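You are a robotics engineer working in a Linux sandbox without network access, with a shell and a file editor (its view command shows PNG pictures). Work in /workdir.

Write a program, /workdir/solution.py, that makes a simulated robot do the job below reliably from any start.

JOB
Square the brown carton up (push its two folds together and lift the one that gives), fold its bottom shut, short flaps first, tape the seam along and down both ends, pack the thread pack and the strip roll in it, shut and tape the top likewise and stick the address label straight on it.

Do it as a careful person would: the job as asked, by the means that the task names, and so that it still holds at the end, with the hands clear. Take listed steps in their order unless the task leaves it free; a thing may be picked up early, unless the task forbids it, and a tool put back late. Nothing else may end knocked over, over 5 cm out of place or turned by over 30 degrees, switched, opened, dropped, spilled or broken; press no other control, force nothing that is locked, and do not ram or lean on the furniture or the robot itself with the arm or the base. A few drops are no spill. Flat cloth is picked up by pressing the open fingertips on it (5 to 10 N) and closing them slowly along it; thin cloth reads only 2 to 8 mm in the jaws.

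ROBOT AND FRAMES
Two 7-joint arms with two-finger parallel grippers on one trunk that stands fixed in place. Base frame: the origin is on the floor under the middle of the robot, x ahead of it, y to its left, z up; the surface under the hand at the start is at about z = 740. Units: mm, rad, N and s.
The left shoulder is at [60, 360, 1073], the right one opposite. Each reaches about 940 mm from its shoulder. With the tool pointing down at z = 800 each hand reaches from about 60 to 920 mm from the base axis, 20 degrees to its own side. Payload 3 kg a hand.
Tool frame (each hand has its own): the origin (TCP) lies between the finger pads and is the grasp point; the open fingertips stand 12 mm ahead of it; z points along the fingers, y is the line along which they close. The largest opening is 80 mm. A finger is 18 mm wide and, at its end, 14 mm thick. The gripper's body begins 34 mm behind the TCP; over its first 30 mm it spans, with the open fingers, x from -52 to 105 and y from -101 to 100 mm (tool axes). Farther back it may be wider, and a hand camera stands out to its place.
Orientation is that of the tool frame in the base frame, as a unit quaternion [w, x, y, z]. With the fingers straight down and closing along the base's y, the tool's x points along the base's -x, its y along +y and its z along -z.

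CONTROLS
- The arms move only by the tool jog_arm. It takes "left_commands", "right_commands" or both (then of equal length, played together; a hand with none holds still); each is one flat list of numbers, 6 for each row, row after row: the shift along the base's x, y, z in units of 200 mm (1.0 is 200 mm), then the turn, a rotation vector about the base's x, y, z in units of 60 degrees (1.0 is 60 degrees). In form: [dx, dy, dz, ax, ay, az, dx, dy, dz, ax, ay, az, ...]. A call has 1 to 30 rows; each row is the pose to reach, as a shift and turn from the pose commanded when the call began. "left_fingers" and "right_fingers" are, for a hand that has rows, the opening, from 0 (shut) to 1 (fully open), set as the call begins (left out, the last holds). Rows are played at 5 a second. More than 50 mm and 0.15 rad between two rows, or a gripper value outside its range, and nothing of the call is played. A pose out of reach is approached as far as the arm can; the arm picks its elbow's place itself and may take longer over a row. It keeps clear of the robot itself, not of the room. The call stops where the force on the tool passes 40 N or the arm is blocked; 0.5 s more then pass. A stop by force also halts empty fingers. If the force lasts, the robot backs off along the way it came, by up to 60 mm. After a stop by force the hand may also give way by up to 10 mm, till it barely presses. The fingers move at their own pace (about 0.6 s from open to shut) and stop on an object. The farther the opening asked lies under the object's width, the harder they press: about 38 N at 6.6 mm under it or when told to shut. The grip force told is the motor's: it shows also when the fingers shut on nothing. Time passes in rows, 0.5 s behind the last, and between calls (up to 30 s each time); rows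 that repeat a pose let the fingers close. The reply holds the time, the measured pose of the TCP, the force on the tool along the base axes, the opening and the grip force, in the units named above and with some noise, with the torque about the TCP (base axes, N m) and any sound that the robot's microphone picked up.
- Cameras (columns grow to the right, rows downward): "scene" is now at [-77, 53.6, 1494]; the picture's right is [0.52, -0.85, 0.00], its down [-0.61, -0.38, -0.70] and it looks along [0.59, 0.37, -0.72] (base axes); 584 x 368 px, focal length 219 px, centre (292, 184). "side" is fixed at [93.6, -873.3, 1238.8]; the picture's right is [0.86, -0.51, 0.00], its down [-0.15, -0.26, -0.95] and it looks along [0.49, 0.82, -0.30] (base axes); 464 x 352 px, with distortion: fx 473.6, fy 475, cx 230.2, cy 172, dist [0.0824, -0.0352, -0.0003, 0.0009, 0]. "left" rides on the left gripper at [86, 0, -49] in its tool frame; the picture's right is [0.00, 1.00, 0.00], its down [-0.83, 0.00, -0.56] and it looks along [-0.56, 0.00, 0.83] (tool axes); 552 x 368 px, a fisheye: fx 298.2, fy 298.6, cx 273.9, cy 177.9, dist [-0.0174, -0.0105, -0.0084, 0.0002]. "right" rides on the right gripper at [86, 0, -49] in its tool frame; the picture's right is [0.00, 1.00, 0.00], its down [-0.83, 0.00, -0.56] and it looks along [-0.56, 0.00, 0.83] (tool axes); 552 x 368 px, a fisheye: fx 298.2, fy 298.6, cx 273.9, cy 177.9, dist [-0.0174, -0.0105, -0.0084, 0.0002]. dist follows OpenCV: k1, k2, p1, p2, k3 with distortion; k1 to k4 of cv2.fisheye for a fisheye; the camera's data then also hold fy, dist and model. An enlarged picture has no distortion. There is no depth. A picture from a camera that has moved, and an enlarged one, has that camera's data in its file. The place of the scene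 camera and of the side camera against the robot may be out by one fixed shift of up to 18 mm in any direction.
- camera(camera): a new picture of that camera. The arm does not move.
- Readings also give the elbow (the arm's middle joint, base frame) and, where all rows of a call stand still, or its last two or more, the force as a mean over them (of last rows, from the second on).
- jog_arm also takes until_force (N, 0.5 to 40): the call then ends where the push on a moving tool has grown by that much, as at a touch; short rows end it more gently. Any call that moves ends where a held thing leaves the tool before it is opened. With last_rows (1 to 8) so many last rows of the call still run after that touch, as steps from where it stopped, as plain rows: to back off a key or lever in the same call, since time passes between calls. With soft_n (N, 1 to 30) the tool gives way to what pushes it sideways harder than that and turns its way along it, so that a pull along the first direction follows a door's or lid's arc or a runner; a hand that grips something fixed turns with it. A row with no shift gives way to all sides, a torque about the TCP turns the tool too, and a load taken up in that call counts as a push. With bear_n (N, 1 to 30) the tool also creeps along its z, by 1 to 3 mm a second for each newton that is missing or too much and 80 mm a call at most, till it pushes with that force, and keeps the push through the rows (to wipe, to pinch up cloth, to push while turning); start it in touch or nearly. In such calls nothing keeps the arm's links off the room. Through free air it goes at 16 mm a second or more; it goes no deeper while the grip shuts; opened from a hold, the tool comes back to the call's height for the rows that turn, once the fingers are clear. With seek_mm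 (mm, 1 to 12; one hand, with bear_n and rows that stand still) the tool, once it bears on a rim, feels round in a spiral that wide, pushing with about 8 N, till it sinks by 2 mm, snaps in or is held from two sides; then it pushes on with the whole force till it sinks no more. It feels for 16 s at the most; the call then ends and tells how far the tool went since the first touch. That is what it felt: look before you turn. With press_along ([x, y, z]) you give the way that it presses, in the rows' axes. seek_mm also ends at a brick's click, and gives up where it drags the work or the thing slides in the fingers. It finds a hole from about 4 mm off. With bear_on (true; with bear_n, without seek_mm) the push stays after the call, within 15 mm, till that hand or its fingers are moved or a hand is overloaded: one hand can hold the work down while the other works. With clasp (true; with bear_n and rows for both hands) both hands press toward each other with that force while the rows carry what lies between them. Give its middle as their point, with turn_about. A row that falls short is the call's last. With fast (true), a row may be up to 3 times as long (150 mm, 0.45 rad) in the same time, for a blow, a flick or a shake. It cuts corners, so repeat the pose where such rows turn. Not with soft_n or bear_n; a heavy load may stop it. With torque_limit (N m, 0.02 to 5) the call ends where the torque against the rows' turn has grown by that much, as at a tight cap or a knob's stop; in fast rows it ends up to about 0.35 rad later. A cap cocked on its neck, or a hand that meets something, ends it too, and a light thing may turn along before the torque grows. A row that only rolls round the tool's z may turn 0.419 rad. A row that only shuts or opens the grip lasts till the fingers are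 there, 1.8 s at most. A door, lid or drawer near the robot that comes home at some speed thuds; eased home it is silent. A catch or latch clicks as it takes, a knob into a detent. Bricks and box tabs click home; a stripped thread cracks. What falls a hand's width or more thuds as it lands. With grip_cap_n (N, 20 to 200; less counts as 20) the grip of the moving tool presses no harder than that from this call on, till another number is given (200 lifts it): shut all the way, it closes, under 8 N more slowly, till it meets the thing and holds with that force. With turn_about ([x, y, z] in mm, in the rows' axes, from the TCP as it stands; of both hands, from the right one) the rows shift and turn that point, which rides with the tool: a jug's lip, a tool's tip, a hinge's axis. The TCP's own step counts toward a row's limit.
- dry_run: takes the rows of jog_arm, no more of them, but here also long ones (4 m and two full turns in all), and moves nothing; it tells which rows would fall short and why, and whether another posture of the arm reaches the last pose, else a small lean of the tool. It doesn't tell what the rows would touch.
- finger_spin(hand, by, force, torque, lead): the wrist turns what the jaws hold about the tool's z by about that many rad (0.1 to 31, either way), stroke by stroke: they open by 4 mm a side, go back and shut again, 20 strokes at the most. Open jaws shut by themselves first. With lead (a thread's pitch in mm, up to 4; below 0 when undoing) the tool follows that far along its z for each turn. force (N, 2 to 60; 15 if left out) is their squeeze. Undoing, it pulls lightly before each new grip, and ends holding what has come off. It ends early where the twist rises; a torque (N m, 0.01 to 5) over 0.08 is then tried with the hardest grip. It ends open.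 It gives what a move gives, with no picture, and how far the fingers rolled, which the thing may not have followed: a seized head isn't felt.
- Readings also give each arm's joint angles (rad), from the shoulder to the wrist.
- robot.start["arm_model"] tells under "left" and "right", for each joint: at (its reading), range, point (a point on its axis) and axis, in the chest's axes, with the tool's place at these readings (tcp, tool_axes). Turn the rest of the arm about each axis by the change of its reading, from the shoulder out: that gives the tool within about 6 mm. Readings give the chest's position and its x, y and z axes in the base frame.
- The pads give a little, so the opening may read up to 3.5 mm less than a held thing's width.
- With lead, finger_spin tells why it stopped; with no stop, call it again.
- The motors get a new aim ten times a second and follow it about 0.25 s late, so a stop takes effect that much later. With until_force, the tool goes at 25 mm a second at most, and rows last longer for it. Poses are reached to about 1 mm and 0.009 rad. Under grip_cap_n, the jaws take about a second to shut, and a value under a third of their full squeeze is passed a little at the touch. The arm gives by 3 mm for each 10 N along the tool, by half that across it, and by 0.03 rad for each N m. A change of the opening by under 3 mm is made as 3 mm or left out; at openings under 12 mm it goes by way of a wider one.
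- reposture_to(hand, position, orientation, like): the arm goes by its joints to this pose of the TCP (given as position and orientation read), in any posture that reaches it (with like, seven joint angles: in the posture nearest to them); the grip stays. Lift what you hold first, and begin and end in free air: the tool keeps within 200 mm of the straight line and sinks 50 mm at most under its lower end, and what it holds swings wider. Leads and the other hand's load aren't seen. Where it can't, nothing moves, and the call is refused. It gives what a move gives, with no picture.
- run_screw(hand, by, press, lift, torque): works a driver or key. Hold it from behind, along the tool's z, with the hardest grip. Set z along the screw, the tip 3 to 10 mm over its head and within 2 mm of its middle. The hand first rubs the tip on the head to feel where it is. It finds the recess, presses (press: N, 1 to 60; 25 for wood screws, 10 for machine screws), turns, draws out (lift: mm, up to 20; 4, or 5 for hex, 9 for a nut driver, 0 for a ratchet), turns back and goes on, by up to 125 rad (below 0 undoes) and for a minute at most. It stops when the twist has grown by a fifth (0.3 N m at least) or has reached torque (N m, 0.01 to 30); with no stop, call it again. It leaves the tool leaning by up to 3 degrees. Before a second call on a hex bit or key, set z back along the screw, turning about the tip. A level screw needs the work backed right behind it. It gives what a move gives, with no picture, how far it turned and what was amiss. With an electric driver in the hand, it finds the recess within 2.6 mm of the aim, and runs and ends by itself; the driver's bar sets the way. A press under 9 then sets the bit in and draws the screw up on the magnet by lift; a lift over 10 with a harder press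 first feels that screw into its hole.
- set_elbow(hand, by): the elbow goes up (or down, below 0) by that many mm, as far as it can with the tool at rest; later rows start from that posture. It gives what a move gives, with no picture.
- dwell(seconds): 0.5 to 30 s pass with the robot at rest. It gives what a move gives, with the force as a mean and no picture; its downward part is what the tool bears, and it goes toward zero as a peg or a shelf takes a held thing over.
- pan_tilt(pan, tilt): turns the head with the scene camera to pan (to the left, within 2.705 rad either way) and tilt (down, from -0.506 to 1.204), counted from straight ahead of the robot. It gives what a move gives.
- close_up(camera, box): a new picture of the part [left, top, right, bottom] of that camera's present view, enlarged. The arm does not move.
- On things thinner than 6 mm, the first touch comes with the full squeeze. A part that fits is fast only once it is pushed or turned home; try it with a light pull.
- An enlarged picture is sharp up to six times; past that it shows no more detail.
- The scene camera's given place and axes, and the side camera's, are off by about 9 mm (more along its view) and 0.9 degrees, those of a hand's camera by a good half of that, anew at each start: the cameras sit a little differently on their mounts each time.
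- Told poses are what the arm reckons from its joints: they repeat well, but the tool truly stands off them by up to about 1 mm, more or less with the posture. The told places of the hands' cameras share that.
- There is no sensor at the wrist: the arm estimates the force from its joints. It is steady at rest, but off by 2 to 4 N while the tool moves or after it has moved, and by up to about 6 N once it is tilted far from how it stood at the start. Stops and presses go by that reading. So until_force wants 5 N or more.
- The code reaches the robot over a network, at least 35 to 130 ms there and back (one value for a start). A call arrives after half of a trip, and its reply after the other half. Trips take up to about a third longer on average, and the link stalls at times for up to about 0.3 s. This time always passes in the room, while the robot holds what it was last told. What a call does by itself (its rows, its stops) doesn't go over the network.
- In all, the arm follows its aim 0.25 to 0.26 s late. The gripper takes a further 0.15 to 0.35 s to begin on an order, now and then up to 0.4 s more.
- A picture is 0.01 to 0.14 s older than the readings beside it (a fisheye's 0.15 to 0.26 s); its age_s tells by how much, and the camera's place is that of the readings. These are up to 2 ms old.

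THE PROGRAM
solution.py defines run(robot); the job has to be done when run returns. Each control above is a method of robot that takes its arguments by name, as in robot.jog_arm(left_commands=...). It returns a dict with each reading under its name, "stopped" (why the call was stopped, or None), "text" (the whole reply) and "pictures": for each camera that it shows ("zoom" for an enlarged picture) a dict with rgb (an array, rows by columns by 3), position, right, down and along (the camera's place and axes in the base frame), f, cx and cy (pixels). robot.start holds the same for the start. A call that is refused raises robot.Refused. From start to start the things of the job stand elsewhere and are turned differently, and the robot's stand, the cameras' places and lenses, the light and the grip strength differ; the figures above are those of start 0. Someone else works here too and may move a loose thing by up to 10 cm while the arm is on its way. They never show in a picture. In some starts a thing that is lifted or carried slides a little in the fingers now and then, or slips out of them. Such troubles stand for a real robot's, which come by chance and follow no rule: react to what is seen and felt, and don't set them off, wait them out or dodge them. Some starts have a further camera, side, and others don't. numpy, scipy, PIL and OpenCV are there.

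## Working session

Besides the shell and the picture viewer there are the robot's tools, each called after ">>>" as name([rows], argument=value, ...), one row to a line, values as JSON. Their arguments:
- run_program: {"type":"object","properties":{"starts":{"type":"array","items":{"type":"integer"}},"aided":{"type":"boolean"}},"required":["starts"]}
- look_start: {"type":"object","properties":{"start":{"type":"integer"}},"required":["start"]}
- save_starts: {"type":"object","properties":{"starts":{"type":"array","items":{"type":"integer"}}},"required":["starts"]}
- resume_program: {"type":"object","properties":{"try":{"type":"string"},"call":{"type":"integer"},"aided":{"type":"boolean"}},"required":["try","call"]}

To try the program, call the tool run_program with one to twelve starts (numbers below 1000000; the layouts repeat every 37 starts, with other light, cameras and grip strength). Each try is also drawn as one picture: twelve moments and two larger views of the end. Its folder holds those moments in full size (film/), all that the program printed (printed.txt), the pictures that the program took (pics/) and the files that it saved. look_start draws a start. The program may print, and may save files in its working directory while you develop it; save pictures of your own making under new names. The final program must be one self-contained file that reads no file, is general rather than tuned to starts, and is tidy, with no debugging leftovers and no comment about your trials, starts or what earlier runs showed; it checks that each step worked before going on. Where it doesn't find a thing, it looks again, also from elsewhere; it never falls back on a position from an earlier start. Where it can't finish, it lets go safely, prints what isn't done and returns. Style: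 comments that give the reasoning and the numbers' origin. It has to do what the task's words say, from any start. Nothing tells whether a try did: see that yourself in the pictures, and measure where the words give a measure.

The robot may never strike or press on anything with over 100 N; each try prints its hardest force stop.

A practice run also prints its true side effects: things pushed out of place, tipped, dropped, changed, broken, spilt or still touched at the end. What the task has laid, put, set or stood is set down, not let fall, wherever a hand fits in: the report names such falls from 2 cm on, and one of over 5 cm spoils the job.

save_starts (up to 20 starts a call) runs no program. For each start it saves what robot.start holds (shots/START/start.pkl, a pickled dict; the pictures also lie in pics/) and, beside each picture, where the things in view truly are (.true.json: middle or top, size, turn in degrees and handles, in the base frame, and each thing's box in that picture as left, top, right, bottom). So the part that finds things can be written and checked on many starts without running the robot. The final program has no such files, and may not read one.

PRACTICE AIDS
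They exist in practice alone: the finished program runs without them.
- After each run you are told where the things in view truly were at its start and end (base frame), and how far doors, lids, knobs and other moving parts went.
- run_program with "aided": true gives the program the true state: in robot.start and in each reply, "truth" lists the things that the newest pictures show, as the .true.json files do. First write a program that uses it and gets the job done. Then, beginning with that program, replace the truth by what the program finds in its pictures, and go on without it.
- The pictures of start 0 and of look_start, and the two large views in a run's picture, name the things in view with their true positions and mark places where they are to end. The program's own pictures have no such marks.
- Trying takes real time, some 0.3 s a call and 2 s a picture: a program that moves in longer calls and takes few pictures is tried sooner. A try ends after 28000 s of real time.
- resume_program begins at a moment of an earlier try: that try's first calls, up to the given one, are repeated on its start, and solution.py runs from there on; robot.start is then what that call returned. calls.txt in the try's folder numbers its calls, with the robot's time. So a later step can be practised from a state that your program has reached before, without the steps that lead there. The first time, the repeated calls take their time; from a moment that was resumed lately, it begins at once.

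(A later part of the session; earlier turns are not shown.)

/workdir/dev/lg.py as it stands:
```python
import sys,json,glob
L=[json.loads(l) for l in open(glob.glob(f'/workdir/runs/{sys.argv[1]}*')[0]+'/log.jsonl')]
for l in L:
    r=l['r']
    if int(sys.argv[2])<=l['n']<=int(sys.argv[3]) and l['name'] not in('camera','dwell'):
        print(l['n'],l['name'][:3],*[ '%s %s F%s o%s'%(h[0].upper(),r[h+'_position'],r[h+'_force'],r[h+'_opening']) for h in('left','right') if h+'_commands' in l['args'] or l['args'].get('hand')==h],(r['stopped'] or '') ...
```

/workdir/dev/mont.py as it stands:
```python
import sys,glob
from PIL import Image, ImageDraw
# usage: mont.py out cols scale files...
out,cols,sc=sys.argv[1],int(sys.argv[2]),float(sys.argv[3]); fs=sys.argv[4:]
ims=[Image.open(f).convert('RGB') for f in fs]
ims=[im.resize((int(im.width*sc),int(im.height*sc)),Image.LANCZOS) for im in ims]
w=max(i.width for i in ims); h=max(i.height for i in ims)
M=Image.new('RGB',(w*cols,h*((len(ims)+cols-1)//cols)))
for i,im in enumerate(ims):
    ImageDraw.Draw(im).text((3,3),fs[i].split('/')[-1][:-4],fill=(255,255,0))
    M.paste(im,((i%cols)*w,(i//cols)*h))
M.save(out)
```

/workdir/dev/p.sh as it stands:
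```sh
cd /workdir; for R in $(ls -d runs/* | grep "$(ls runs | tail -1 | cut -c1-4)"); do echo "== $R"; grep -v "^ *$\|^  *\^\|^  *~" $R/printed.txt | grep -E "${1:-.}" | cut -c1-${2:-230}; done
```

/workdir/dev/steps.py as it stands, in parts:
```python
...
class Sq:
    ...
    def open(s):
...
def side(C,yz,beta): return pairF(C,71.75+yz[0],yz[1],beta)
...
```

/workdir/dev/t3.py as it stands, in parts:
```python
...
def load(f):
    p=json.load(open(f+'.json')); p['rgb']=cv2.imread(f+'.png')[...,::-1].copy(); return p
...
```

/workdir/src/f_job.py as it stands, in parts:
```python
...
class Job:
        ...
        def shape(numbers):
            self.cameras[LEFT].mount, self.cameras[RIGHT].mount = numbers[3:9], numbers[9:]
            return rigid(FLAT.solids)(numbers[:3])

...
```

>>> run_program(starts=[2,6,13,14,18,20], aided=true)

```text
start 2: the program ran to its end; ended at 1126 s after 587 calls; force stops 0; side effects: none; picture: runs/077_start2/film.png
truly, at the start (base frame, mm): brown carton middle [547.0, 21.0, 742.0], turned -129.0 degrees; thread pack middle [590.0, 222.0, 765.0], turned -59.0 degrees; brown carton inside top [516.0, 46.0, 813.0], turned -129.0 degrees; strip roll middle [719.0, 98.0, 765.0], turned 25.0 degrees; address label middle [749.0, 266.0, 815.0], turned -120.0 degrees; brown carton back top flap middle [523.0, -139.0, 751.0], turned to 0.0 degrees (shut 90.0, open 0.0); brown carton right top flap middle [501.0, -160.0, 744.0], turned to -0.0 degrees (shut 90.0, open 0.0); brown carton front top flap middle [610.0, -30.0, 742.0], turned to 0.0 degrees (shut 90.0, open 0.0); brown carton left top flap middle [626.0, -4.0, 748.0], turned to 0.0 degrees (shut 90.0, open 0.0); carton leaflet middle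 [894.0, -76.0, 873.0], turned -90.0 degrees; brown carton back wall middle [459.0, -88.0, 751.0], turned to 178.0 degrees (shut 90.0, open 0.0); label feeder middle [771.0, 252.0, 777.0], turned -120.0 degrees; brown carton right wall middle [440.0, -111.0, 744.0], turned to 2.0 degrees (shut 90.0, open 0.0); brown carton left wall middle [566.0, 45.0, 748.0], turned to 2.0 degrees (shut 90.0, open 0.0); red tape gun middle [768.0, -380.0, 769.0], turned -1.0 degrees; brown carton left bottom flap middle [506.0, 93.0, 748.0], turned to 0.0 degrees (shut 90.0, open 0.0)
truly, at the end (base frame, mm): brown carton middle [458.0, 133.0, 787.0], turned 0.0 degrees; thread pack middle [498.0, 72.0, 772.0], turned 0.0 degrees; brown carton inside top [457.0, 61.0, 748.0], turned 0.0 degrees; strip roll middle [416.0, 50.0, 772.0], turned -137.0 degrees; address label middle [451.0, 85.0, 835.0], turned -93.0 degrees; brown carton front top flap middle [457.0, 97.0, 833.0], turned to 90.3 degrees (shut 90.0, open 0.0); brown carton left top flap middle [392.0, 62.0, 829.0], turned to 89.9 degrees (shut 90.0, open 0.0); brown carton right top flap middle [524.0, 61.0, 829.0], turned to 89.9 degrees (shut 90.0, open 0.0); brown carton back top flap middle [458.0, 25.0, 833.0], turned to 90.2 degrees (shut 90.0, open 0.0); brown carton left wall middle [356.0, 62.0, 787.0], turned to 89.5 degrees (shut 90.0, open 0.0); brown carton right wall middle [560.0, 60.0, 787.0], turned to 89.5 degrees (shut 90.0, open 0.0); brown carton left bottom flap middle [392.0, 62.0, 745.0], turned to 89.7 degrees (shut 90.0, open 0.0)
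truly, parts that move: brown carton back top flap turns from 90 (shut) to 0 (open) degrees: 0 at the start, -97.9 to 90.3 on the way, 90.2 at the end; brown carton right top flap turns from 90 (shut) to 0 (open) degrees: -0 at the start, -0 to 108.3 on the way, 89.9 at the end; brown carton front top flap turns from 90 (shut) to 0 (open) degrees: 0 at the start, -97.6 to 90.3 on the way, 90.3 at the end; brown carton left top flap turns from 90 (shut) to 0 (open) degrees: 0 at the start, 0 to 112.8 on the way, 89.9 at the end; brown carton back wall turns from 90 (shut) to 0 (open) degrees: 178 at the start, 45.6 to 178 on the way, 90.5 at the end; brown carton right wall turns from 90 (shut) to 0 (open) degrees: 2 at the start, 2 to 134.4 on the way, 89.5 at the end; brown carton left wall turns from 90 (shut) to 0 (open) degrees: 2 at the start, 2 to 134.4 on the way, 89.5 at the end; brown carton left bottom flap turns from 90 (shut) to 0 (open) degrees: 0 at the start, 0 to 168.4 on the way, 89.7 at the end
                                                                                                                                                                                                                                                                                                                                                                                                                                                                                                                                                                                                                                                                                                                                                                                                                                                                                                                                                                                                                                                                                                                                                                                                                                                                                                                                                                                                                            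                                                                                                                                                                                                                                                                                                                                                                                                                                                                                                                                                                                                                                                                                                                                                                                                                                                                                                                                                                                                                                                                                                                                                       END @ 587 ey 361

start 6: the program ran to its end; ended at 1073 s after 539 calls; force stops 0; side effects: none; picture: runs/077_start6/film.png
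truly, at the start (base frame, mm): brown carton middle [690.0, 131.0, 742.0], turned -102.0 degrees; thread pack middle [636.0, 417.0, 765.0], turned -1.0 degrees; brown carton inside top [651.0, 139.0, 813.0], turned -102.0 degrees; strip roll middle [675.0, 326.0, 765.0], turned 137.0 degrees; address label middle [808.0, 402.0, 815.0], turned -103.0 degrees; brown carton back bottom flap middle [581.0, 11.0, 751.0], turned to 0.0 degrees (shut 90.0, open 0.0); brown carton right bottom flap middle [579.0, -20.0, 744.0], turned to -0.0 degrees (shut 90.0, open 0.0); brown carton back wall middle [661.0, -6.0, 751.0], turned to 178.0 degrees (shut 90.0, open 0.0); brown carton front bottom flap middle [610.0, 147.0, 742.0], turned to 0.0 degrees (shut 90.0, open 0.0); red tape gun middle [638.0, -219.0, 769.0], turned 5.0 degrees; brown carton back top flap middle [740.0, -23.0, 751.0], turned to 0.0 degrees (shut 90.0, open 0.0); brown carton left bottom flap middle [620.0, 176.0, 748.0], turned to 0.0 degrees (shut 90.0, open 0.0); brown carton left wall middle [696.0, 160.0, 748.0], turned to 2.0 degrees (shut 90.0, open 0.0); brown carton front top flap middle [769.0, 114.0, 742.0], turned to 0.0 degrees (shut 90.0, open 0.0); brown carton left top flap middle [772.0, 144.0, 748.0], turned to 0.0 degrees (shut 90.0, open 0.0); label feeder middle [833.0, 396.0, 777.0], turned -103.0 degrees
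truly, at the end (base frame, mm): brown carton middle [451.0, 135.0, 787.0], turned 0.0 degrees; thread pack middle [493.0, 75.0, 772.0], turned 0.0 degrees; brown carton inside top [452.0, 63.0, 748.0], turned 0.0 degrees; strip roll middle [410.0, 51.0, 772.0], turned -28.0 degrees; address label middle [454.0, 91.0, 835.0], turned -89.0 degrees; brown carton front top flap middle [452.0, 99.0, 833.0], turned to 90.3 degrees (shut 90.0, open 0.0); brown carton left top flap middle [387.0, 63.0, 829.0], turned to 89.9 degrees (shut 90.0, open 0.0); brown carton right top flap middle [519.0, 63.0, 829.0], turned to 89.9 degrees (shut 90.0, open 0.0); brown carton back top flap middle [454.0, 27.0, 833.0], turned to 90.2 degrees (shut 90.0, open 0.0); brown carton left wall middle [351.0, 62.0, 787.0], turned to 89.0 degrees (shut 90.0, open 0.0); brown carton front bottom flap middle [452.0, 99.0, 742.0], turned to 90.0 degrees (shut 90.0, open 0.0); red tape gun middle [639.0, -219.0, 769.0], turned 5.0 degrees; brown carton right wall middle [555.0, 64.0, 787.0], turned to 89.0 degrees (shut 90.0, open 0.0); brown carton left bottom flap middle [387.0, 63.0, 745.0], turned to 89.7 degrees (shut 90.0, open 0.0)
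truly, parts that move: brown carton back bottom flap turns from 90 (shut) to 0 (open) degrees: 0 at the start, 0 to 90.6 on the way, 90 at the end; brown carton right bottom flap turns from 90 (shut) to 0 (open) degrees: -0 at the start, -0 to 162.6 on the way, 89.9 at the end; brown carton back wall turns from 90 (shut) to 0 (open) degrees: 178 at the start, 45.9 to 178 on the way, 91 at the end; brown carton front bottom flap turns from 90 (shut) to 0 (open) degrees: 0 at the start, 0 to 90.6 on the way, 90 at the end; brown carton back top flap turns from 90 (shut) to 0 (open) degrees: 0 at the start, -97.6 to 90.3 on the way, 90.2 at the end; brown carton left bottom flap turns from 90 (shut) to 0 (open) degrees: 0 at the start, 0 to 169 on the way, 89.7 at the end; brown carton left wall turns from 90 (shut) to 0 (open) degrees: 2 at the start, 2 to 134.1 on the way, 89 at the end; brown carton front top flap turns from 90 (shut) to 0 (open) degrees: 0 at the start, -98.5 to 90.3 on the way, 90.3 at the end
                                                                                                                                                                                                                                                                                                                                                                                                                                                                                                                                                                                                                                                                                                                                                                                                                                                                                                                                                                                                                                                                                                                                                                                                                                                                                                                                                                                                                           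                                                                                                                                                                                                                                                                                                                                                                                                                                                                                                                                                                                                                                                                                                                                                                                                                                                                                                                                                                                                                                                                                                                                                        END @ 539 ey 417

start 13: the program ran to its end; ended at 1105 s after 570 calls; force stops 0; side effects: none; picture: runs/077_start13/film.png
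truly, at the start (base frame, mm): thread pack middle [460.0, 223.0, 765.0], turned -54.0 degrees; brown carton inside top [538.0, 18.0, 813.0], turned -122.0 degrees; strip roll middle [413.0, 332.0, 765.0], turned 22.0 degrees; address label middle [726.0, 297.0, 815.0], turned -100.0 degrees; brown carton back bottom flap middle [428.0, -78.0, 751.0], turned to 0.0 degrees (shut 90.0, open 0.0); brown carton back wall middle [497.0, -121.0, 751.0], turned to 178.0 degrees (shut 90.0, open 0.0); brown carton right bottom flap middle [415.0, -105.0, 744.0], turned to -0.0 degrees (shut 90.0, open 0.0); brown carton right wall middle [481.0, -147.0, 744.0], turned to 2.0 degrees (shut 90.0, open 0.0); brown carton front bottom flap middle [503.0, 40.0, 742.0], turned to 0.0 degrees (shut 90.0, open 0.0); brown carton left bottom flap middle [522.0, 64.0, 748.0], turned to 0.0 degrees (shut 90.0, open 0.0); brown carton left wall middle [588.0, 22.0, 748.0], turned to 2.0 degrees (shut 90.0, open 0.0); brown carton back top flap middle [566.0, -165.0, 751.0], turned to 0.0 degrees (shut 90.0, open 0.0); brown carton right top flap middle [546.0, -188.0, 744.0], turned to -0.0 degrees (shut 90.0, open 0.0); brown carton front top flap middle [641.0, -47.0, 742.0], turned to 0.0 degrees (shut 90.0, open 0.0); brown carton left top flap middle [653.0, -19.0, 748.0], turned to 0.0 degrees (shut 90.0, open 0.0); red tape gun middle [523.0, -324.0, 769.0], turned -14.0 degrees
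truly, at the end (base frame, mm): brown carton middle [449.0, 132.0, 787.0], turned 1.0 degrees; thread pack middle [491.0, 71.0, 772.0], turned 1.0 degrees; brown carton inside top [451.0, 60.0, 748.0], turned 1.0 degrees; strip roll middle [409.0, 48.0, 772.0], turned -111.0 degrees; address label middle [450.0, 91.0, 835.0], turned -89.0 degrees; brown carton right top flap middle [518.0, 61.0, 829.0], turned to 89.9 degrees (shut 90.0, open 0.0); brown carton back top flap middle [453.0, 24.0, 833.0], turned to 90.3 degrees (shut 90.0, open 0.0); brown carton right wall middle [553.0, 62.0, 787.0], turned to 89.1 degrees (shut 90.0, open 0.0); brown carton back wall middle [454.0, -11.0, 787.0], turned to 90.9 degrees (shut 90.0, open 0.0); brown carton front top flap middle [450.0, 97.0, 833.0], turned to 90.3 degrees (shut 90.0, open 0.0); brown carton right bottom flap middle [518.0, 61.0, 745.0], turned to 89.7 degrees (shut 90.0, open 0.0); brown carton left top flap middle [385.0, 60.0, 829.0], turned to 89.9 degrees (shut 90.0, open 0.0); brown carton back bottom flap middle [453.0, 24.0, 742.0], turned to 90.0 degrees (shut 90.0, open 0.0); brown carton left wall middle [350.0, 58.0, 787.0], turned to 89.1 degrees (shut 90.0, open 0.0); brown carton left bottom flap middle [385.0, 60.0, 745.0], turned to 89.7 degrees (shut 90.0, open 0.0); carton leaflet middle [844.0, -33.0, 873.0], turned -79.0 degrees
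truly, parts that move: brown carton back bottom flap turns from 90 (shut) to 0 (open) degrees: 0 at the start, -0.2 to 90.7 on the way, 90 at the end; brown carton back wall turns from 90 (shut) to 0 (open) degrees: 178 at the start, 45.3 to 178 on the way, 90.9 at the end; brown carton right bottom flap turns from 90 (shut) to 0 (open) degrees: -0 at the start, -0 to 172 on the way, 89.7 at the end; brown carton right wall turns from 90 (shut) to 0 (open) degrees: 2 at the start, 2 to 134.7 on the way, 89.1 at the end; brown carton front bottom flap turns from 90 (shut) to 0 (open) degrees: 0 at the start, 0 to 90.6 on the way, 90 at the end; brown carton left bottom flap turns from 90 (shut) to 0 (open) degrees: 0 at the start, 0 to 160.4 on the way, 89.7 at the end; brown carton left wall turns from 90 (shut) to 0 (open) degrees: 2 at the start, 2 to 134.7 on the way, 89.1 at the end; brown carton back top flap turns from 90 (shut) to 0 (open) degrees: 0 at the start, -97.8 to 90.3 on the way, 90.3 at the end
                                                                                                                                                                                                                                                                                                                                                                                                                                                                                                                                                                                                                                                                                                                                                                                                                                                                                                                                                                                                                                                                                                                                                                                                                                                                                                                                                                                                                           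                                                                                                                                                                                                                                                                                                                                                                                                                                                                                                                                                                                                                                                                                                                                                                                                                                                                                                                                                                                                                                                                                                                                                        END @ 570 ey 457

start 14: the program ran to its end; ended at 528 s after 283 calls; force stops 0; side effects: swap carton back bottom is still touched; swap carton front bottom is still touched; picture: runs/077_start14/film.png
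truly, at the start (base frame, mm): brown carton middle [636.0, 53.0, 742.0], turned -67.0 degrees; thread pack middle [633.0, 261.0, 765.0], turned 146.0 degrees; brown carton inside top [600.0, 37.0, 813.0], turned -67.0 degrees; strip roll middle [536.0, 391.0, 765.0], turned -3.0 degrees; address label middle [789.0, 267.0, 815.0], turned -63.0 degrees; brown carton back bottom flap middle [615.0, -108.0, 751.0], turned to 0.0 degrees (shut 90.0, open 0.0); brown carton right bottom flap middle [630.0, -134.0, 744.0], turned to -0.0 degrees (shut 90.0, open 0.0); brown carton back wall middle [690.0, -76.0, 751.0], turned to 178.0 degrees (shut 90.0, open 0.0); brown carton front bottom flap middle [561.0, 21.0, 742.0], turned to 0.0 degrees (shut 90.0, open 0.0); brown carton left bottom flap middle [553.0, 51.0, 748.0], turned to 0.0 degrees (shut 90.0, open 0.0); brown carton right wall middle [702.0, -104.0, 744.0], turned to 2.0 degrees (shut 90.0, open 0.0); brown carton left wall middle [625.0, 80.0, 748.0], turned to 2.0 degrees (shut 90.0, open 0.0); brown carton back top flap middle [765.0, -45.0, 751.0], turned to 0.0 degrees (shut 90.0, open 0.0); brown carton right top flap middle [773.0, -74.0, 744.0], turned to -0.0 degrees (shut 90.0, open 0.0); brown carton left top flap middle [696.0, 110.0, 748.0], turned to 0.0 degrees (shut 90.0, open 0.0); brown carton front top flap middle [711.0, 84.0, 742.0], turned to 0.0 degrees (shut 90.0, open 0.0)
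truly, at the end (base frame, mm): brown carton middle [451.0, 132.0, 856.0], turned -180.0 degrees; thread pack middle [661.0, 384.0, 765.0], turned -179.0 degrees; brown carton inside top [452.0, 60.0, 896.0], turned -180.0 degrees; strip roll middle [536.0, 405.0, 765.0], turned 10.0 degrees; address label middle [789.0, 267.0, 815.0], turned -63.0 degrees; brown carton right bottom flap middle [384.0, 59.0, 896.0], turned to 92.9 degrees (shut 90.0, open 0.0); brown carton right wall middle [348.0, 59.0, 856.0], turned to 88.9 degrees (shut 90.0, open 0.0); brown carton back bottom flap middle [449.0, 24.0, 905.0], turned to 85.4 degrees (shut 90.0, open 0.0); brown carton front bottom flap middle [451.0, 96.0, 905.0], turned to 85.8 degrees (shut 90.0, open 0.0); brown carton back wall middle [449.0, -12.0, 856.0], turned to 91.1 degrees (shut 90.0, open 0.0); brown carton left bottom flap middle [517.0, 61.0, 896.0], turned to 93.9 degrees (shut 90.0, open 0.0); brown carton right top flap middle [348.0, 59.0, 779.0], turned to -0.0 degrees (shut 90.0, open 0.0); brown carton left wall middle [552.0, 60.0, 856.0], turned to 88.9 degrees (shut 90.0, open 0.0); brown carton back top flap middle [449.0, -12.0, 775.0], turned to 0.9 degrees (shut 90.0, open 0.0); brown carton front top flap middle [451.0, 132.0, 775.0], turned to -0.1 degrees (shut 90.0, open 0.0); brown carton left top flap middle [552.0, 60.0, 779.0], turned to 0.2 degrees (shut 90.0, open 0.0)
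truly, parts that move: brown carton back bottom flap turns from 90 (shut) to 0 (open) degrees: 0 at the start, 0 to 90.5 on the way, 85.4 at the end; brown carton right bottom flap turns from 90 (shut) to 0 (open) degrees: -0 at the start, -0 to 164.7 on the way, 92.9 at the end; brown carton back wall turns from 90 (shut) to 0 (open) degrees: 178 at the start, 45.8 to 178 on the way, 91.1 at the end; brown carton front bottom flap turns from 90 (shut) to 0 (open) degrees: 0 at the start, 0 to 90.5 on the way, 85.8 at the end; brown carton left bottom flap turns from 90 (shut) to 0 (open) degrees: 0 at the start, 0 to 166.7 on the way, 93.9 at the end; brown carton right wall turns from 90 (shut) to 0 (open) degrees: 2 at the start, 2 to 134.2 on the way, 88.9 at the end; brown carton left wall turns from 90 (shut) to 0 (open) degrees: 2 at the start, 2 to 134.2 on the way, 88.9 at the end; brown carton back top flap turns from 90 (shut) to 0 (open) degrees: 0 at the start, -0.1 to 0.9 on the way, 0.9 at the end
                                                                                                                                                                                                                                                                                                                                                                                                                                                                                                                                                                                                                                                                                                                                                                                                                                                                                                                                                                                                                                                                                                                                                                                                                                                                                                                                                                                                                           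                                                                                                                                                                                                                                                                                                                                                                                                                                                                                                                                                                                                                                                                                                                                                                                                                                                                                                                                                                                                                                                                                                                                                        END @ 283 ey 335

start 18: the program ran to its end; ended at 129 s after 96 calls; force stops 1, the hardest at 40 N; side effects: swap carton back is still touched; swap carton left is still touched; picture: runs/077_start18/film.png
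truly, at the start (base frame, mm): brown carton middle [674.0, 71.0, 742.0], turned -91.0 degrees; thread pack middle [402.0, 239.0, 765.0], turned -134.0 degrees; brown carton inside top [635.0, 72.0, 813.0], turned -91.0 degrees; strip roll middle [730.0, 448.0, 765.0], turned -15.0 degrees; address label middle [711.0, 310.0, 815.0], turned -98.0 degrees; brown carton back bottom flap middle [590.0, -67.0, 751.0], turned to 0.0 degrees (shut 90.0, open 0.0); brown carton right bottom flap middle [593.0, -97.0, 744.0], turned to -0.0 degrees (shut 90.0, open 0.0); brown carton back wall middle [671.0, -69.0, 751.0], turned to 178.0 degrees (shut 90.0, open 0.0); brown carton right wall middle [670.0, -99.0, 744.0], turned to 2.0 degrees (shut 90.0, open 0.0); brown carton front bottom flap middle [593.0, 73.0, 742.0], turned to 0.0 degrees (shut 90.0, open 0.0); brown carton left bottom flap middle [598.0, 103.0, 748.0], turned to 0.0 degrees (shut 90.0, open 0.0); brown carton left wall middle [675.0, 101.0, 748.0], turned to 2.0 degrees (shut 90.0, open 0.0); brown carton back top flap middle [752.0, -71.0, 751.0], turned to 0.0 degrees (shut 90.0, open 0.0); brown carton right top flap middle [748.0, -101.0, 744.0], turned to -0.0 degrees (shut 90.0, open 0.0); label feeder middle [737.0, 306.0, 777.0], turned -98.0 degrees; brown carton front top flap middle [756.0, 69.0, 742.0], turned to 0.0 degrees (shut 90.0, open 0.0)
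truly, at the end (base frame, mm): thread pack middle [556.0, 395.0, 765.0], turned -180.0 degrees; brown carton inside top [635.0, 72.0, 813.0], turned -92.0 degrees; strip roll middle [730.0, 448.0, 765.0], turned -15.0 degrees; address label middle [711.0, 310.0, 815.0], turned -98.0 degrees; brown carton back wall middle [671.0, -69.0, 751.0], turned to 178.0 degrees (shut 90.0, open 0.0); brown carton left wall middle [676.0, 101.0, 748.0], turned to 2.0 degrees (shut 90.0, open 0.0); brown carton right wall middle [670.0, -100.0, 744.0], turned to 2.0 degrees (shut 90.0, open 0.0); brown carton back top flap middle [752.0, -71.0, 751.0], turned to 0.0 degrees (shut 90.0, open 0.0); brown carton back bottom flap middle [590.0, -67.0, 751.0], turned to 0.0 degrees (shut 90.0, open 0.0); brown carton front bottom flap middle [593.0, 73.0, 742.0], turned to 0.0 degrees (shut 90.0, open 0.0); brown carton left bottom flap middle [598.0, 103.0, 748.0], turned to 0.0 degrees (shut 90.0, open 0.0); brown carton right top flap middle [748.0, -101.0, 744.0], turned to -0.0 degrees (shut 90.0, open 0.0); brown carton right bottom flap middle [593.0, -97.0, 744.0], turned to -0.0 degrees (shut 90.0, open 0.0); brown carton front top flap middle [756.0, 68.0, 742.0], turned to 0.0 degrees (shut 90.0, open 0.0); brown carton left top flap middle [753.0, 99.0, 748.0], turned to 0.0 degrees (shut 90.0, open 0.0); label feeder middle [737.0, 306.0, 777.0], turned -98.0 degrees
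truly, parts that move: brown carton back bottom flap turns from 90 (shut) to 0 (open) degrees: 0 at the start, 0 to 0 on the way, 0 at the end; brown carton right bottom flap turns from 90 (shut) to 0 (open) degrees: -0 at the start, -0 to -0 on the way, -0 at the end; brown carton back wall turns from 90 (shut) to 0 (open) degrees: 178 at the start, 178 to 178 on the way, 178 at the end; brown carton right wall turns from 90 (shut) to 0 (open) degrees: 2 at the start, 2 to 2 on the way, 2 at the end; brown carton front bottom flap turns from 90 (shut) to 0 (open) degrees: 0 at the start, 0 to 0 on the way, 0 at the end; brown carton left bottom flap turns from 90 (shut) to 0 (open) degrees: 0 at the start, 0 to 0 on the way, 0 at the end; brown carton left wall turns from 90 (shut) to 0 (open) degrees: 2 at the start, 2 to 2 on the way, 2 at the end; brown carton back top flap turns from 90 (shut) to 0 (open) degrees: 0 at the start, 0 to 0 on the way, 0 at the end
                                                                                                                                                                                                                                                                                                                                                                                                                                                                                                                                                                                                                                                                                                                                                                                                                                                                                                                                                                                                                                                                                                                                                                                                                                                                                                                                                                                                                                                                          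                                                                                                                                                                                                                                                                                                                                                                                                                                                                                                                                                                                                                                                                                                                                                                                                                                                                                                                                                                                                                                                                                                          END @ 96 ey 374

start 20: the program ran to its end; ended at 132 s after 105 calls; force stops 1, the hardest at 43 N; side effects: swap carton back is still touched; swap carton back bottom is still touched; swap carton back top is still touched; picture: runs/077_start20/film.png
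truly, at the start (base frame, mm): thread pack middle [565.0, 357.0, 765.0], turned 48.0 degrees; brown carton inside top [450.0, 108.0, 813.0], turned -171.0 degrees; strip roll middle [445.0, 277.0, 765.0], turned 7.0 degrees; address label middle [735.0, 292.0, 815.0], turned -100.0 degrees; brown carton left top flap middle [498.0, -3.0, 748.0], turned to 0.0 degrees (shut 90.0, open 0.0); brown carton front top flap middle [469.0, -12.0, 742.0], turned to 0.0 degrees (shut 90.0, open 0.0); brown carton left wall middle [486.0, 73.0, 748.0], turned to 2.0 degrees (shut 90.0, open 0.0); brown carton back top flap middle [331.0, -34.0, 751.0], turned to 0.0 degrees (shut 90.0, open 0.0); brown carton right top flap middle [301.0, -35.0, 744.0], turned to -0.0 degrees (shut 90.0, open 0.0); brown carton back wall middle [318.0, 46.0, 751.0], turned to 178.0 degrees (shut 90.0, open 0.0); brown carton left bottom flap middle [473.0, 150.0, 748.0], turned to 0.0 degrees (shut 90.0, open 0.0); brown carton front bottom flap middle [443.0, 149.0, 742.0], turned to 0.0 degrees (shut 90.0, open 0.0); red tape gun middle [573.0, -272.0, 769.0], turned 26.0 degrees; brown carton right wall middle [288.0, 41.0, 744.0], turned to 2.0 degrees (shut 90.0, open 0.0); brown carton back bottom flap middle [305.0, 126.0, 751.0], turned to 0.0 degrees (shut 90.0, open 0.0); label feeder middle [760.0, 288.0, 777.0], turned -100.0 degrees
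truly, at the end (base frame, mm): thread pack middle [565.0, 357.0, 765.0], turned 48.0 degrees; brown carton inside top [450.0, 108.0, 813.0], turned -171.0 degrees; strip roll middle [697.0, 164.0, 765.0], turned 23.0 degrees; address label middle [735.0, 292.0, 815.0], turned -100.0 degrees; brown carton back top flap middle [331.0, -34.0, 750.0], turned to 0.5 degrees (shut 90.0, open 0.0); brown carton front bottom flap middle [443.0, 149.0, 742.0], turned to 0.0 degrees (shut 90.0, open 0.0); brown carton left bottom flap middle [474.0, 150.0, 748.0], turned to -0.0 degrees (shut 90.0, open 0.0); brown carton back wall middle [318.0, 46.0, 751.0], turned to 178.0 degrees (shut 90.0, open 0.0); brown carton right top flap middle [301.0, -35.0, 744.0], turned to -0.1 degrees (shut 90.0, open 0.0); brown carton left wall middle [486.0, 73.0, 748.0], turned to 2.0 degrees (shut 90.0, open 0.0); brown carton right wall middle [288.0, 41.0, 744.0], turned to 2.0 degrees (shut 90.0, open 0.0); brown carton front top flap middle [469.0, -12.0, 742.0], turned to 0.0 degrees (shut 90.0, open 0.0); brown carton back bottom flap middle [305.0, 126.0, 750.0], turned to 0.5 degrees (shut 90.0, open 0.0); brown carton left top flap middle [498.0, -3.0, 748.0], turned to -0.0 degrees (shut 90.0, open 0.0); red tape gun middle [573.0, -272.0, 769.0], turned 26.0 degrees; label feeder middle [760.0, 288.0, 777.0], turned -100.0 degrees
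truly, parts that move: brown carton left top flap turns from 90 (shut) to 0 (open) degrees: 0 at the start, 0 to 0 on the way, -0 at the end; brown carton front top flap turns from 90 (shut) to 0 (open) degrees: 0 at the start, 0 to 0 on the way, 0 at the end; brown carton left wall turns from 90 (shut) to 0 (open) degrees: 2 at the start, 2 to 2 on the way, 2 at the end; brown carton back top flap turns from 90 (shut) to 0 (open) degrees: 0 at the start, 0 to 0.5 on the way, 0.5 at the end; brown carton right top flap turns from 90 (shut) to 0 (open) degrees: -0 at the start, -0.1 to -0 on the way, -0.1 at the end; brown carton back wall turns from 90 (shut) to 0 (open) degrees: 178 at the start, 178 to 178 on the way, 178 at the end; brown carton left bottom flap turns from 90 (shut) to 0 (open) degrees: 0 at the start, 0 to 0 on the way, -0 at the end; brown carton front bottom flap turns from 90 (shut) to 0 (open) degrees: 0 at the start, 0 to 0 on the way, 0 at the end
                                                                                                                                                                                                                                                                                                                                                                                                                                                                                                                                                                                                                                                                                                                                                                                                                                                                                                                                                                                                                                                                                                                                                                                                                                                                                                                                                                                                                                                                  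                                                                                                                                                                                                                                                                                                                                                                                                                                                                                                                                                                                                                                                                                                                                                                                                                                                                                                                                                                                                                                                                                                                 END @ 105 ey 362
```

```bash
cd /workdir; for s in 14 18 20; do echo == $s; grep -v "^ *$\|^  *\^\|^  *~\|^    \|File\|Traceback" runs/077_start$s/printed.txt | tail -8 | cut -c1-210; done; python3 dev/lg.py 077_start18 93 96; python3 dev/lg.py 077_start20 100 105; python3 dev/lg.py 077_start14 270 283; sh dev/p.sh 'label|paper|ELBOW|POSTURE|REFUSED|heard' 110
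```

```text
== 14
  #278 roll (112.0, -42, -22) [-7.2 -0.1  3.5] shift -3.2 L 178.0 [ 0.3 -6.2 -1.5] -0.23 0.0 0 || C [451.0, 132.0, 856.0] y-180.0 t90
  #279 roll (112.0, -42, -22) [-7.   0.4  4. ] shift -10.4 L 178.0 [ 0.  -5.6 -2.1] -0.08 0.0 0 || C [451.0, 132.0, 856.0] y-180.0 t90
  #280 roll (112.0, -42, -22) [-6.9  0.3  4.2] shift -17.4 L 178.0 [-0.1 -5.6 -2.2] -0.16 0.0 0 || C [451.0, 132.0, 856.0] y-180.0 t90
  #281 roll (112.0, -42, -22) [-7.3  0.2  3.5] shift -24.3 L 178.0 [-0.4 -5.  -2. ] -0.12 0.0 0 || C [451.0, 132.0, 856.0] y-180.0 t90
  #282 roll (112.0, -42, -22) [-7.3  0.5  3.4] shift -31.6 L 178.0 [-0.5 -5.4 -1.6] -0.17 0.0 0 || C [451.0, 132.0, 856.0] y-180.0 t90
  #283 roll (112.0, -42, -22) [-7.3  0.4  4.2] shift -38.9 L 178.0 [-1.4 -4.7 -1.3] -0.17 0.0 0 || C [451.0, 132.0, 856.0] y-180.0 t90
<run_path>.Trouble: the roller doesn't find the carton's end
FAILED tape the bottom the roller doesn't find the carton's end @ 283
== 18
  #63 spot carton [672.9  -0.3  -1.9] share 0.86 
  #70 spot thread pack [402.1 239.2  45.6] share 1.00 err [ 0.1  0.2 -0.4]
  #74 spot thread pack [402.7 239.3  46.1] share 0.88 err [0.7 0.3 0.1]
  #88 spot thread pack [556.  395.9   0.2] share 0.98 err [0.  0.9 0.2]
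  #92 spot carton [672.7  -0.6  -1.9] share 0.86 
  #96 jog_arm stopped in row 3 (right hand): the force on the tool passed its limit at 40 N (the readings are from after the stop); the commanded pose is now the measured one
<run_path>.Trouble: stopped in row 3 (right hand): the force on the tool passed its limit at 40 N (the readings are from after the stop); the commanded pose is now the measured one
FAILED draw the flat carton to the work place stopped in row 3 (right hand): the force on the tool passed its limit at 40 N (the readings are from after the stop); the commanded pose is now the measured one @ 9
== 20
  #75 spot strip roll [423.4 363.9   0.5] share 1.00 err [-1.6 -0.1  0. ]
  #79 spot strip roll [424.  363.3  -0. ] share 1.00 err [-1.  -0.7  0. ]
  #83 spot strip roll [424.3 362.8   0. ] share 1.00 err [-0.7 -1.2  0. ]
  #97 spot strip roll [695.9 164.   -0.3] share 1.00 err [-1.1 -0.   0. ]
  #101 spot carton [387.9  58.4 -80.4] share 0.76 
  #105 jog_arm stopped in row 3 (right hand): the force on the tool passed its limit at 43 N (the readings are from after the stop); the commanded pose is now the measured one
<run_path>.Trouble: stopped in row 3 (right hand): the force on the tool passed its limit at 43 N (the readings are from after the stop); the commanded pose is now the measured one
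FAILED draw the flat carton to the work place stopped in row 3 (right hand): the force on the tool passed its limit at 43 N (the readings are from after the stop); the commanded pose is now the measured one @ 1
93 rep L [673.8, 149.3, 999.4] F[-0.2, 1.4, 1.9] o80.0 
94 rep R [671.6, -150.6, 999.6] F[0.4, -1.4, 0.8] o80.0 
95 jog L [674.0, 69.6, 780.3] F[-2.6, 1.4, 0.3] o50.0 R [671.6, -70.0, 780.0] F[0.7, -0.5, 1.2] o50.0 
96 jog L [673.7, 69.5, 763.5] F[-2.4, 1.1, 1.4] o50.0 R [671.0, -70.1, 764.3] F[0.8, -0.6, 1.3] o50.0 stopped in row 3 (right hand): the force on the tool passed 
102 rep L [411.9, 204.0, 1000.5] F[0.6, -0.1, -0.7] o80.0 
103 rep R [363.9, -86.8, 1000.1] F[0.9, 0.0, 1.8] o80.0 
104 jog L [411.3, 123.8, 779.7] F[0.1, 0.5, -0.6] o48.6 R [363.7, -7.8, 780.1] F[0.1, -0.3, 2.2] o49.9 
105 jog L [412.3, 123.5, 764.4] F[1.1, -0.3, 1.5] o49.0 R [364.3, -7.1, 764.3] F[1.3, -0.1, 2.7] o49.9 stopped in row 3 (right hand): the force on the tool passed 
270 jog R [686.8, -424.5, 770.2] F[0.7, -0.8, -0.4] o22.1 
271 jog R [686.8, -424.9, 793.4] F[-0.3, -1.4, -6.5] o22.1 
272 jog R [480.3, -299.6, 1070.4] F[0.0, -0.9, 0.6] o0.0 stopped in row 21 (right hand): the held thing left the tool
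273 jog R [480.2, -299.6, 1070.4] F[-0.1, -0.9, 0.5] o0.0 
274 rep R [662.5, -186.4, 1125.1] F[-1.7, -4.0, -0.5] o0.0 
275 jog R [669.5, 63.8, 1126.4] F[-1.7, -7.7, -0.5] o0.0 
276 jog R [669.4, 63.6, 1016.4] F[-1.6, -5.0, -0.6] o0.0 
277 jog R [665.8, 63.6, 1012.8] F[-0.5, -6.0, -1.0] o0.0 
278 jog R [658.3, 63.2, 1012.7] F[0.3, -6.2, -1.5] o0.0 
279 jog R [651.5, 63.4, 1013.1] F[0.0, -5.6, -2.1] o0.0 
280 jog R [644.4, 63.5, 1013.4] F[-0.1, -5.6, -2.2] o0.0 
281 jog R [637.3, 63.1, 1012.6] F[-0.4, -5.0, -2.0] o0.0 
282 jog R [629.8, 63.5, 1012.6] F[-0.5, -5.4, -1.6] o0.0 
283 jog R [622.5, 63.3, 1013.4] F[-1.4, -4.7, -1.3] o0.0 
== runs/077_start13
  #5 survey address label [722. 288. -10.] 0.75160074 ||
  #47 spot address label [726.6 295.4  -9.2] share 0.72 err [ 0.6 -1.6  0.8]
  #317 jog_arm heard: snap
  #400 POSTURE left [-0.0, -0.03, 0.61, 2.31, 0.02, 0.86, 0.6] [0.293, -0.03, 0.316, 2.314, 0.01, 0.852, 0.606
  #516 jog_arm heard: snap
STEP 12 stick the label on @ 544 t=1048 ey 349
  #550 spot address label [724.6 295.7  -9.2] share 0.67 err [-1.4 -1.3  0.8]
  #554 spot address label [726.6 296.9  -9.9] share 0.68 err [ 0.6 -0.1  0.1]
  #560 paper 0.0 || C [448.0, 131.0, 787.0] y1.0 t90 bbf:90 btf:90 bw:90 fbf:90 ftf:90 ltf:90 rbf:89 rtf:90 rw
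  #564 paper 1.0 || C [448.0, 131.0, 787.0] y1.0 t90 bbf:90 btf:90 bw:90 fbf:90 ftf:90 lbf:89 ltf:90 lw:89 rbf
  #570 ELBOW [194.0, 456.9, 1354.9] [420.9, 181.8, 971.7]
  File "solution.py", line 1349, in label
FAILED stick the label on stopped in row 7 (left hand): the arm was blocked (forearm on something outside); th
== runs/077_start14
  #5 survey address label [794. 249.  25.] 0.8526498 ||
  #47 spot address label [789.2 268.2  26.9] share 0.79 err [ 0.2  1.2 -0.1]
  #75 reposture_to heard: thud | stopped (left hand): the held thing left the tool; the commanded pose is now 
  #272 jog_arm heard: thud | stopped in row 21 (right hand): the held thing left the tool; the commanded pose 
== runs/077_start18
  #5 survey address label [743. 324. -10.] 0.7750518 ||
  #47 spot address label [711.8 310.3  -8.5] share 0.66 err [ 0.8  0.3 -0.5]
== runs/077_start2
  #5 survey address label [749. 252. -25.] 0.6934562 ||
  #47 spot address label [750.4 264.8 -30.2] share 0.66 err [ 1.4 -1.2 -0.2]
  #281 jog_arm heard: snap
  #497 jog_arm heard: snap
STEP 12 stick the label on @ 525 t=1018 ey 348
  #531 spot address label [749.6 265.  -30. ] share 0.66 err [ 0.6 -1.  -0. ]
  #535 spot address label [752.7 265.4 -30.6] share 0.65 err [ 3.7 -0.6 -0.6]
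  #541 paper 0.0 || C [455.0, 132.0, 787.0] y0.0 t90 bbf:90 btf:90 bw:90 fbf:90 ftf:90 ltf:90 rbf:89 rtf:90 rw
  #545 paper 1.0 || C [455.0, 132.0, 787.0] y0.0 t90 bbf:90 btf:90 bw:90 fbf:90 ftf:90 lbf:89 ltf:90 lw:89 rbf
  #585 label [-4.4 -4.6 -2.5] 1.0 || C [458.0, 133.0, 787.0] y0.0 t90 bbf:90 btf:90 bw:90 fbf:90 ftf:90 lbf:89
== runs/077_start20
  #5 survey address label [731. 294. -10.] 0.6982096 ||
  #47 spot address label [732.2 291.4  -9. ] share 0.76 err [-2.8 -0.6  1. ]
== runs/077_start6
  #5 survey address label [806. 384. -15.] 0.89153737 ||
  #47 spot address label [806.9 402.1 -13.4] share 0.96 err [-1.1  0.1 -0.4]
  #250 jog_arm heard: snap
  #333 POSTURE left [-0.0, -0.03, 0.61, 2.31, 0.02, 0.86, 0.59] [0.435, -0.028, 0.171, 2.313, 0.016, 0.852, 0.
  #449 jog_arm heard: snap
STEP 12 stick the label on @ 477 t=963 ey 349
  #483 spot address label [806.9 402.1 -13.3] share 0.96 err [-1.1  0.1 -0.3]
  #487 spot address label [808.9 403.  -13.5] share 0.96 err [ 0.9  1.  -0.5]
  #488 ELBOW [307.0, 408.0, 1281.9] [711.1, 425.0, 818.3]
  #489 ELBOW [319.1, 403.9, 1266.0] [760.3, 413.1, 837.1]
  #490 ELBOW [319.0, 404.0, 1267.1] [761.3, 412.8, 839.3]
  #493 paper 0.0 || C [450.0, 134.0, 787.0] y0.0 t90 
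  #497 paper 1.0 || C [450.0, 134.0, 787.0] y0.0 t90 bbf:90 btf:90 bw:91 fbf:90 ftf:90 lbf:89 ltf:90 lw:89
  #503 ELBOW [85.1, 417.1, 1393.8] [449.2, 242.7, 995.4]
  #537 label [ 2.7 -1.1  0.4] 1.0 || C [451.0, 135.0, 787.0] y0.0 t90 bbf:90 btf:90 bw:91 fbf:90 ftf:90 lbf:89
```

```bash
cd /workdir && ls runs/077_start14/film | tail -3; python3 dev/lg.py 077_start2 535 560; for s in 2 6 13; do python3 - <<E
import json
for l in map(json.loads,open('/workdir/runs/077_start$s/log.jsonl')):
    r=l['r']
    if l['name']=='jog_arm' and l['n']<140 and r['left_position'][2]<768 and r['right_position'][2]<768: print($s,l['n'],r['left_position'][2],r['left_force'],r['right_position'][2],r['right_force'])
E
done; python3 dev/mont.py /tmp/m.png 3 1 runs/077_start14/film/$(ls runs/077_start14/film | tail -1) $(ls runs/077_start2/pics/*.png | tail -5)
```

```text
09_357s.png
10_442s.png
11_528s.png
536 jog L [664.8, 314.5, 818.1] F[-0.9, -2.6, -3.9] o37.4 
537 jog L [707.3, 290.0, 836.8] F[-0.1, -2.5, -3.1] o37.4 
538 jog L [707.3, 289.9, 836.8] F[0.0, -2.9, -3.1] o0.5 
539 jog L [656.3, 318.5, 1015.0] F[0.2, -3.0, -3.4] o0.5 
542 jog L [436.8, 90.9, 945.2] F[-0.6, -3.8, -3.1] o0.5 
543 jog L [405.7, 87.2, 869.2] F[-10.3, -1.5, 24.6] o0.5 
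546 jog R [496.1, 90.7, 861.3] F[-0.4, -1.0, 1.7] o0.0 
547 jog R [497.8, 91.9, 847.4] F[3.0, 0.8, 8.9] o0.0 
548 jog L [405.7, 86.6, 867.7] F[-10.3, -5.2, 11.2] o14.4 
549 jog L [371.7, 90.7, 875.8] F[0.2, -4.5, -3.6] o14.4 
550 jog R [564.7, -19.0, 895.6] F[0.7, -0.2, 1.5] o0.0 
551 jog L [455.0, 241.3, 995.5] F[-1.4, -4.6, -3.2] o14.4 
552 rep L [400.1, 359.8, 1079.9] F[0.3, 0.8, -1.2] o14.4 
553 jog R [471.6, 91.1, 853.0] F[-1.1, 0.2, 1.2] o0.0 
554 jog R [471.9, 90.7, 847.2] F[-3.1, -2.1, 10.6] o0.0 
555 jog R [471.6, 91.1, 863.9] F[1.2, -0.4, 0.0] o0.0 
556 jog R [441.4, 91.1, 852.6] F[0.6, -0.2, 1.8] o0.0 
557 jog R [441.7, 91.2, 847.2] F[-0.3, -3.1, 12.3] o0.0 
558 jog R [441.5, 90.9, 863.5] F[0.2, 0.3, -0.6] o0.0 
559 jog R [410.9, 91.7, 853.0] F[-0.2, -0.7, 0.3] o0.0 
560 jog R [411.7, 91.5, 847.3] F[-3.2, -4.2, 10.5] o0.0 
2 92 762.6 [-1.8, 1.8, 8.7] 764.4 [-1.8, -1.8, 14.7]
2 93 762.9 [1.6, 1.9, 10.6] 764.6 [-7.1, -4.9, 13.9]
2 127 762.1 [-1.3, -0.5, 0.0] 765.8 [0.4, 1.3, 1.7]
2 128 754.5 [1.0, 24.8, 0.6] 755.9 [-0.3, -24.6, 0.6]
6 63 763.5 [-1.6, 2.0, 9.6] 764.7 [-2.6, -1.1, 9.5]
6 64 763.3 [2.2, 1.5, 12.4] 764.9 [-4.3, -0.4, 12.6]
6 98 762.4 [-0.4, -0.3, 0.5] 765.5 [1.6, 0.2, -3.0]
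6 99 754.7 [-0.1, 24.6, -0.1] 756.3 [1.4, -24.7, -1.7]
13 130 763.4 [-2.7, 3.0, 11.1] 764.4 [-4.5, -2.1, 12.4]
13 131 763.3 [1.4, 1.8, 11.2] 764.2 [-5.5, -3.3, 12.9]
```

View /tmp/m.png

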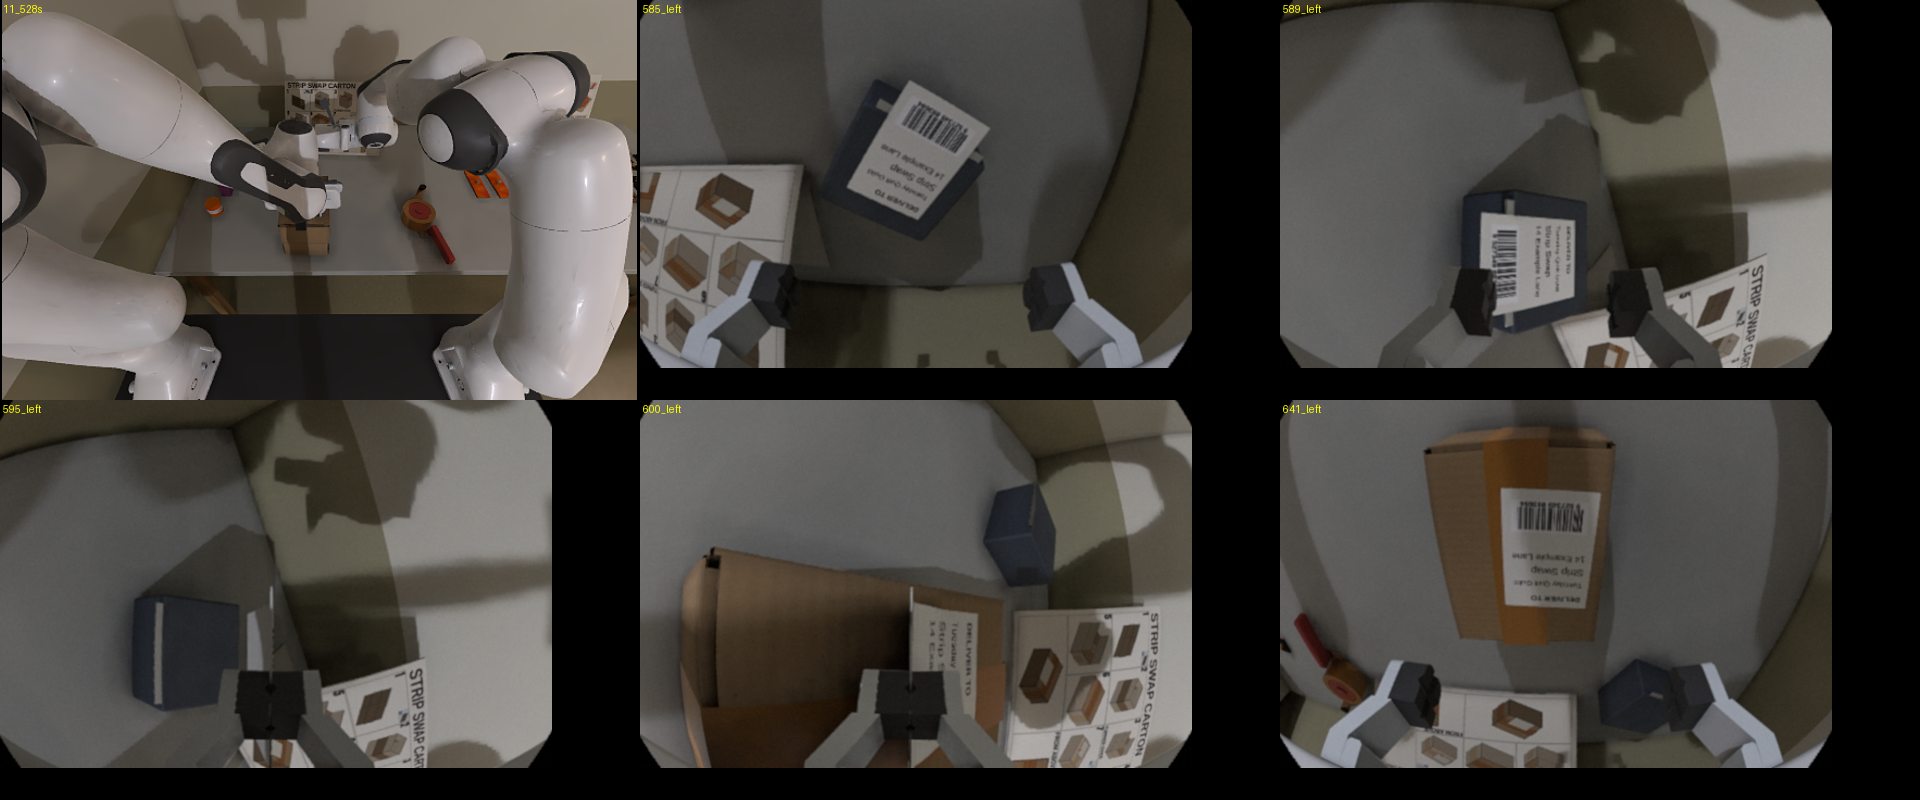

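```bash
cd /workdir && python3 - <<'E'
import glob,json,cv2,numpy as np
ims=[]
for s in (3,7,11,19,23,30):
    for f in sorted(glob.glob(f'shots/{s}/pics/*left.png')+glob.glob(f'shots/{s}/pics/*side.png')):
        T=json.load(open(f[:-4]+'.true.json')); T=T if isinstance(T,list) else T.get('things',T)
        for t in T:
            if t['name'] in('thread pack','strip roll'):
                b=[v for k,v in t.items() if 'box' in k][0]; im=cv2.imread(f); l,u,r,d=map(int,b)
                c=im[max(0,u-6):d+6,max(0,l-6):r+6]
                if min(c.shape[:2])>36: ims.append(cv2.resize(c,(160,160),interpolation=cv2.INTER_CUBIC))
ims=ims[:16]; ims+=[ims[0]*0]*(16-len(ims)); cv2.imwrite('/tmp/m.png',np.vstack([np.hstack(ims[:8]),np.hstack(ims[8:])]))
E
grep -B3 -A3 "#75 " runs/077_start14/printed.txt | cut -c1-140; python3 dev/lg.py 077_start14 72 77
```

```text
  #59 spot carton [664.6 -12.7  22.7] share 0.90 
  #66 spot thread pack [633.9 261.6 -33.4] share 1.00 err [0.9 0.6 0.6]
  #70 spot thread pack [635.8 262.4 -33.8] share 0.87 err [2.8 1.4 0.2]
  #75 reposture_to heard: thud | stopped (left hand): the held thing left the tool; the commanded pose is now the measured one
  #80 spot thread pack [662.2 385.1   1. ] share 0.97 err [1.2 1.1 0. ]
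  #84 spot carton [664.7 -12.6  22.7] share 0.90 
  #97 spot carton [452.6 104.4   0.6] share 0.82 
72 jog L [621.1, 269.7, 788.1] F[-0.5, 0.8, -0.2] o37.0 
73 jog L [621.2, 269.7, 813.3] F[-0.5, 0.5, -2.4] o37.0 
74 jog L [620.9, 270.4, 977.8] F[-0.3, 0.2, -2.6] o37.0 
75 rep L [641.6, 371.9, 978.4] F[-0.5, 0.6, -0.7] o0.0 stopped (left hand): the held thing left the tool; the comma
76 jog L [641.6, 371.9, 978.3] F[-0.1, 0.8, -0.8] o0.0 
77 rep L [606.5, 372.4, 980.7] F[0.0, 1.1, -1.5] o0.0 
```

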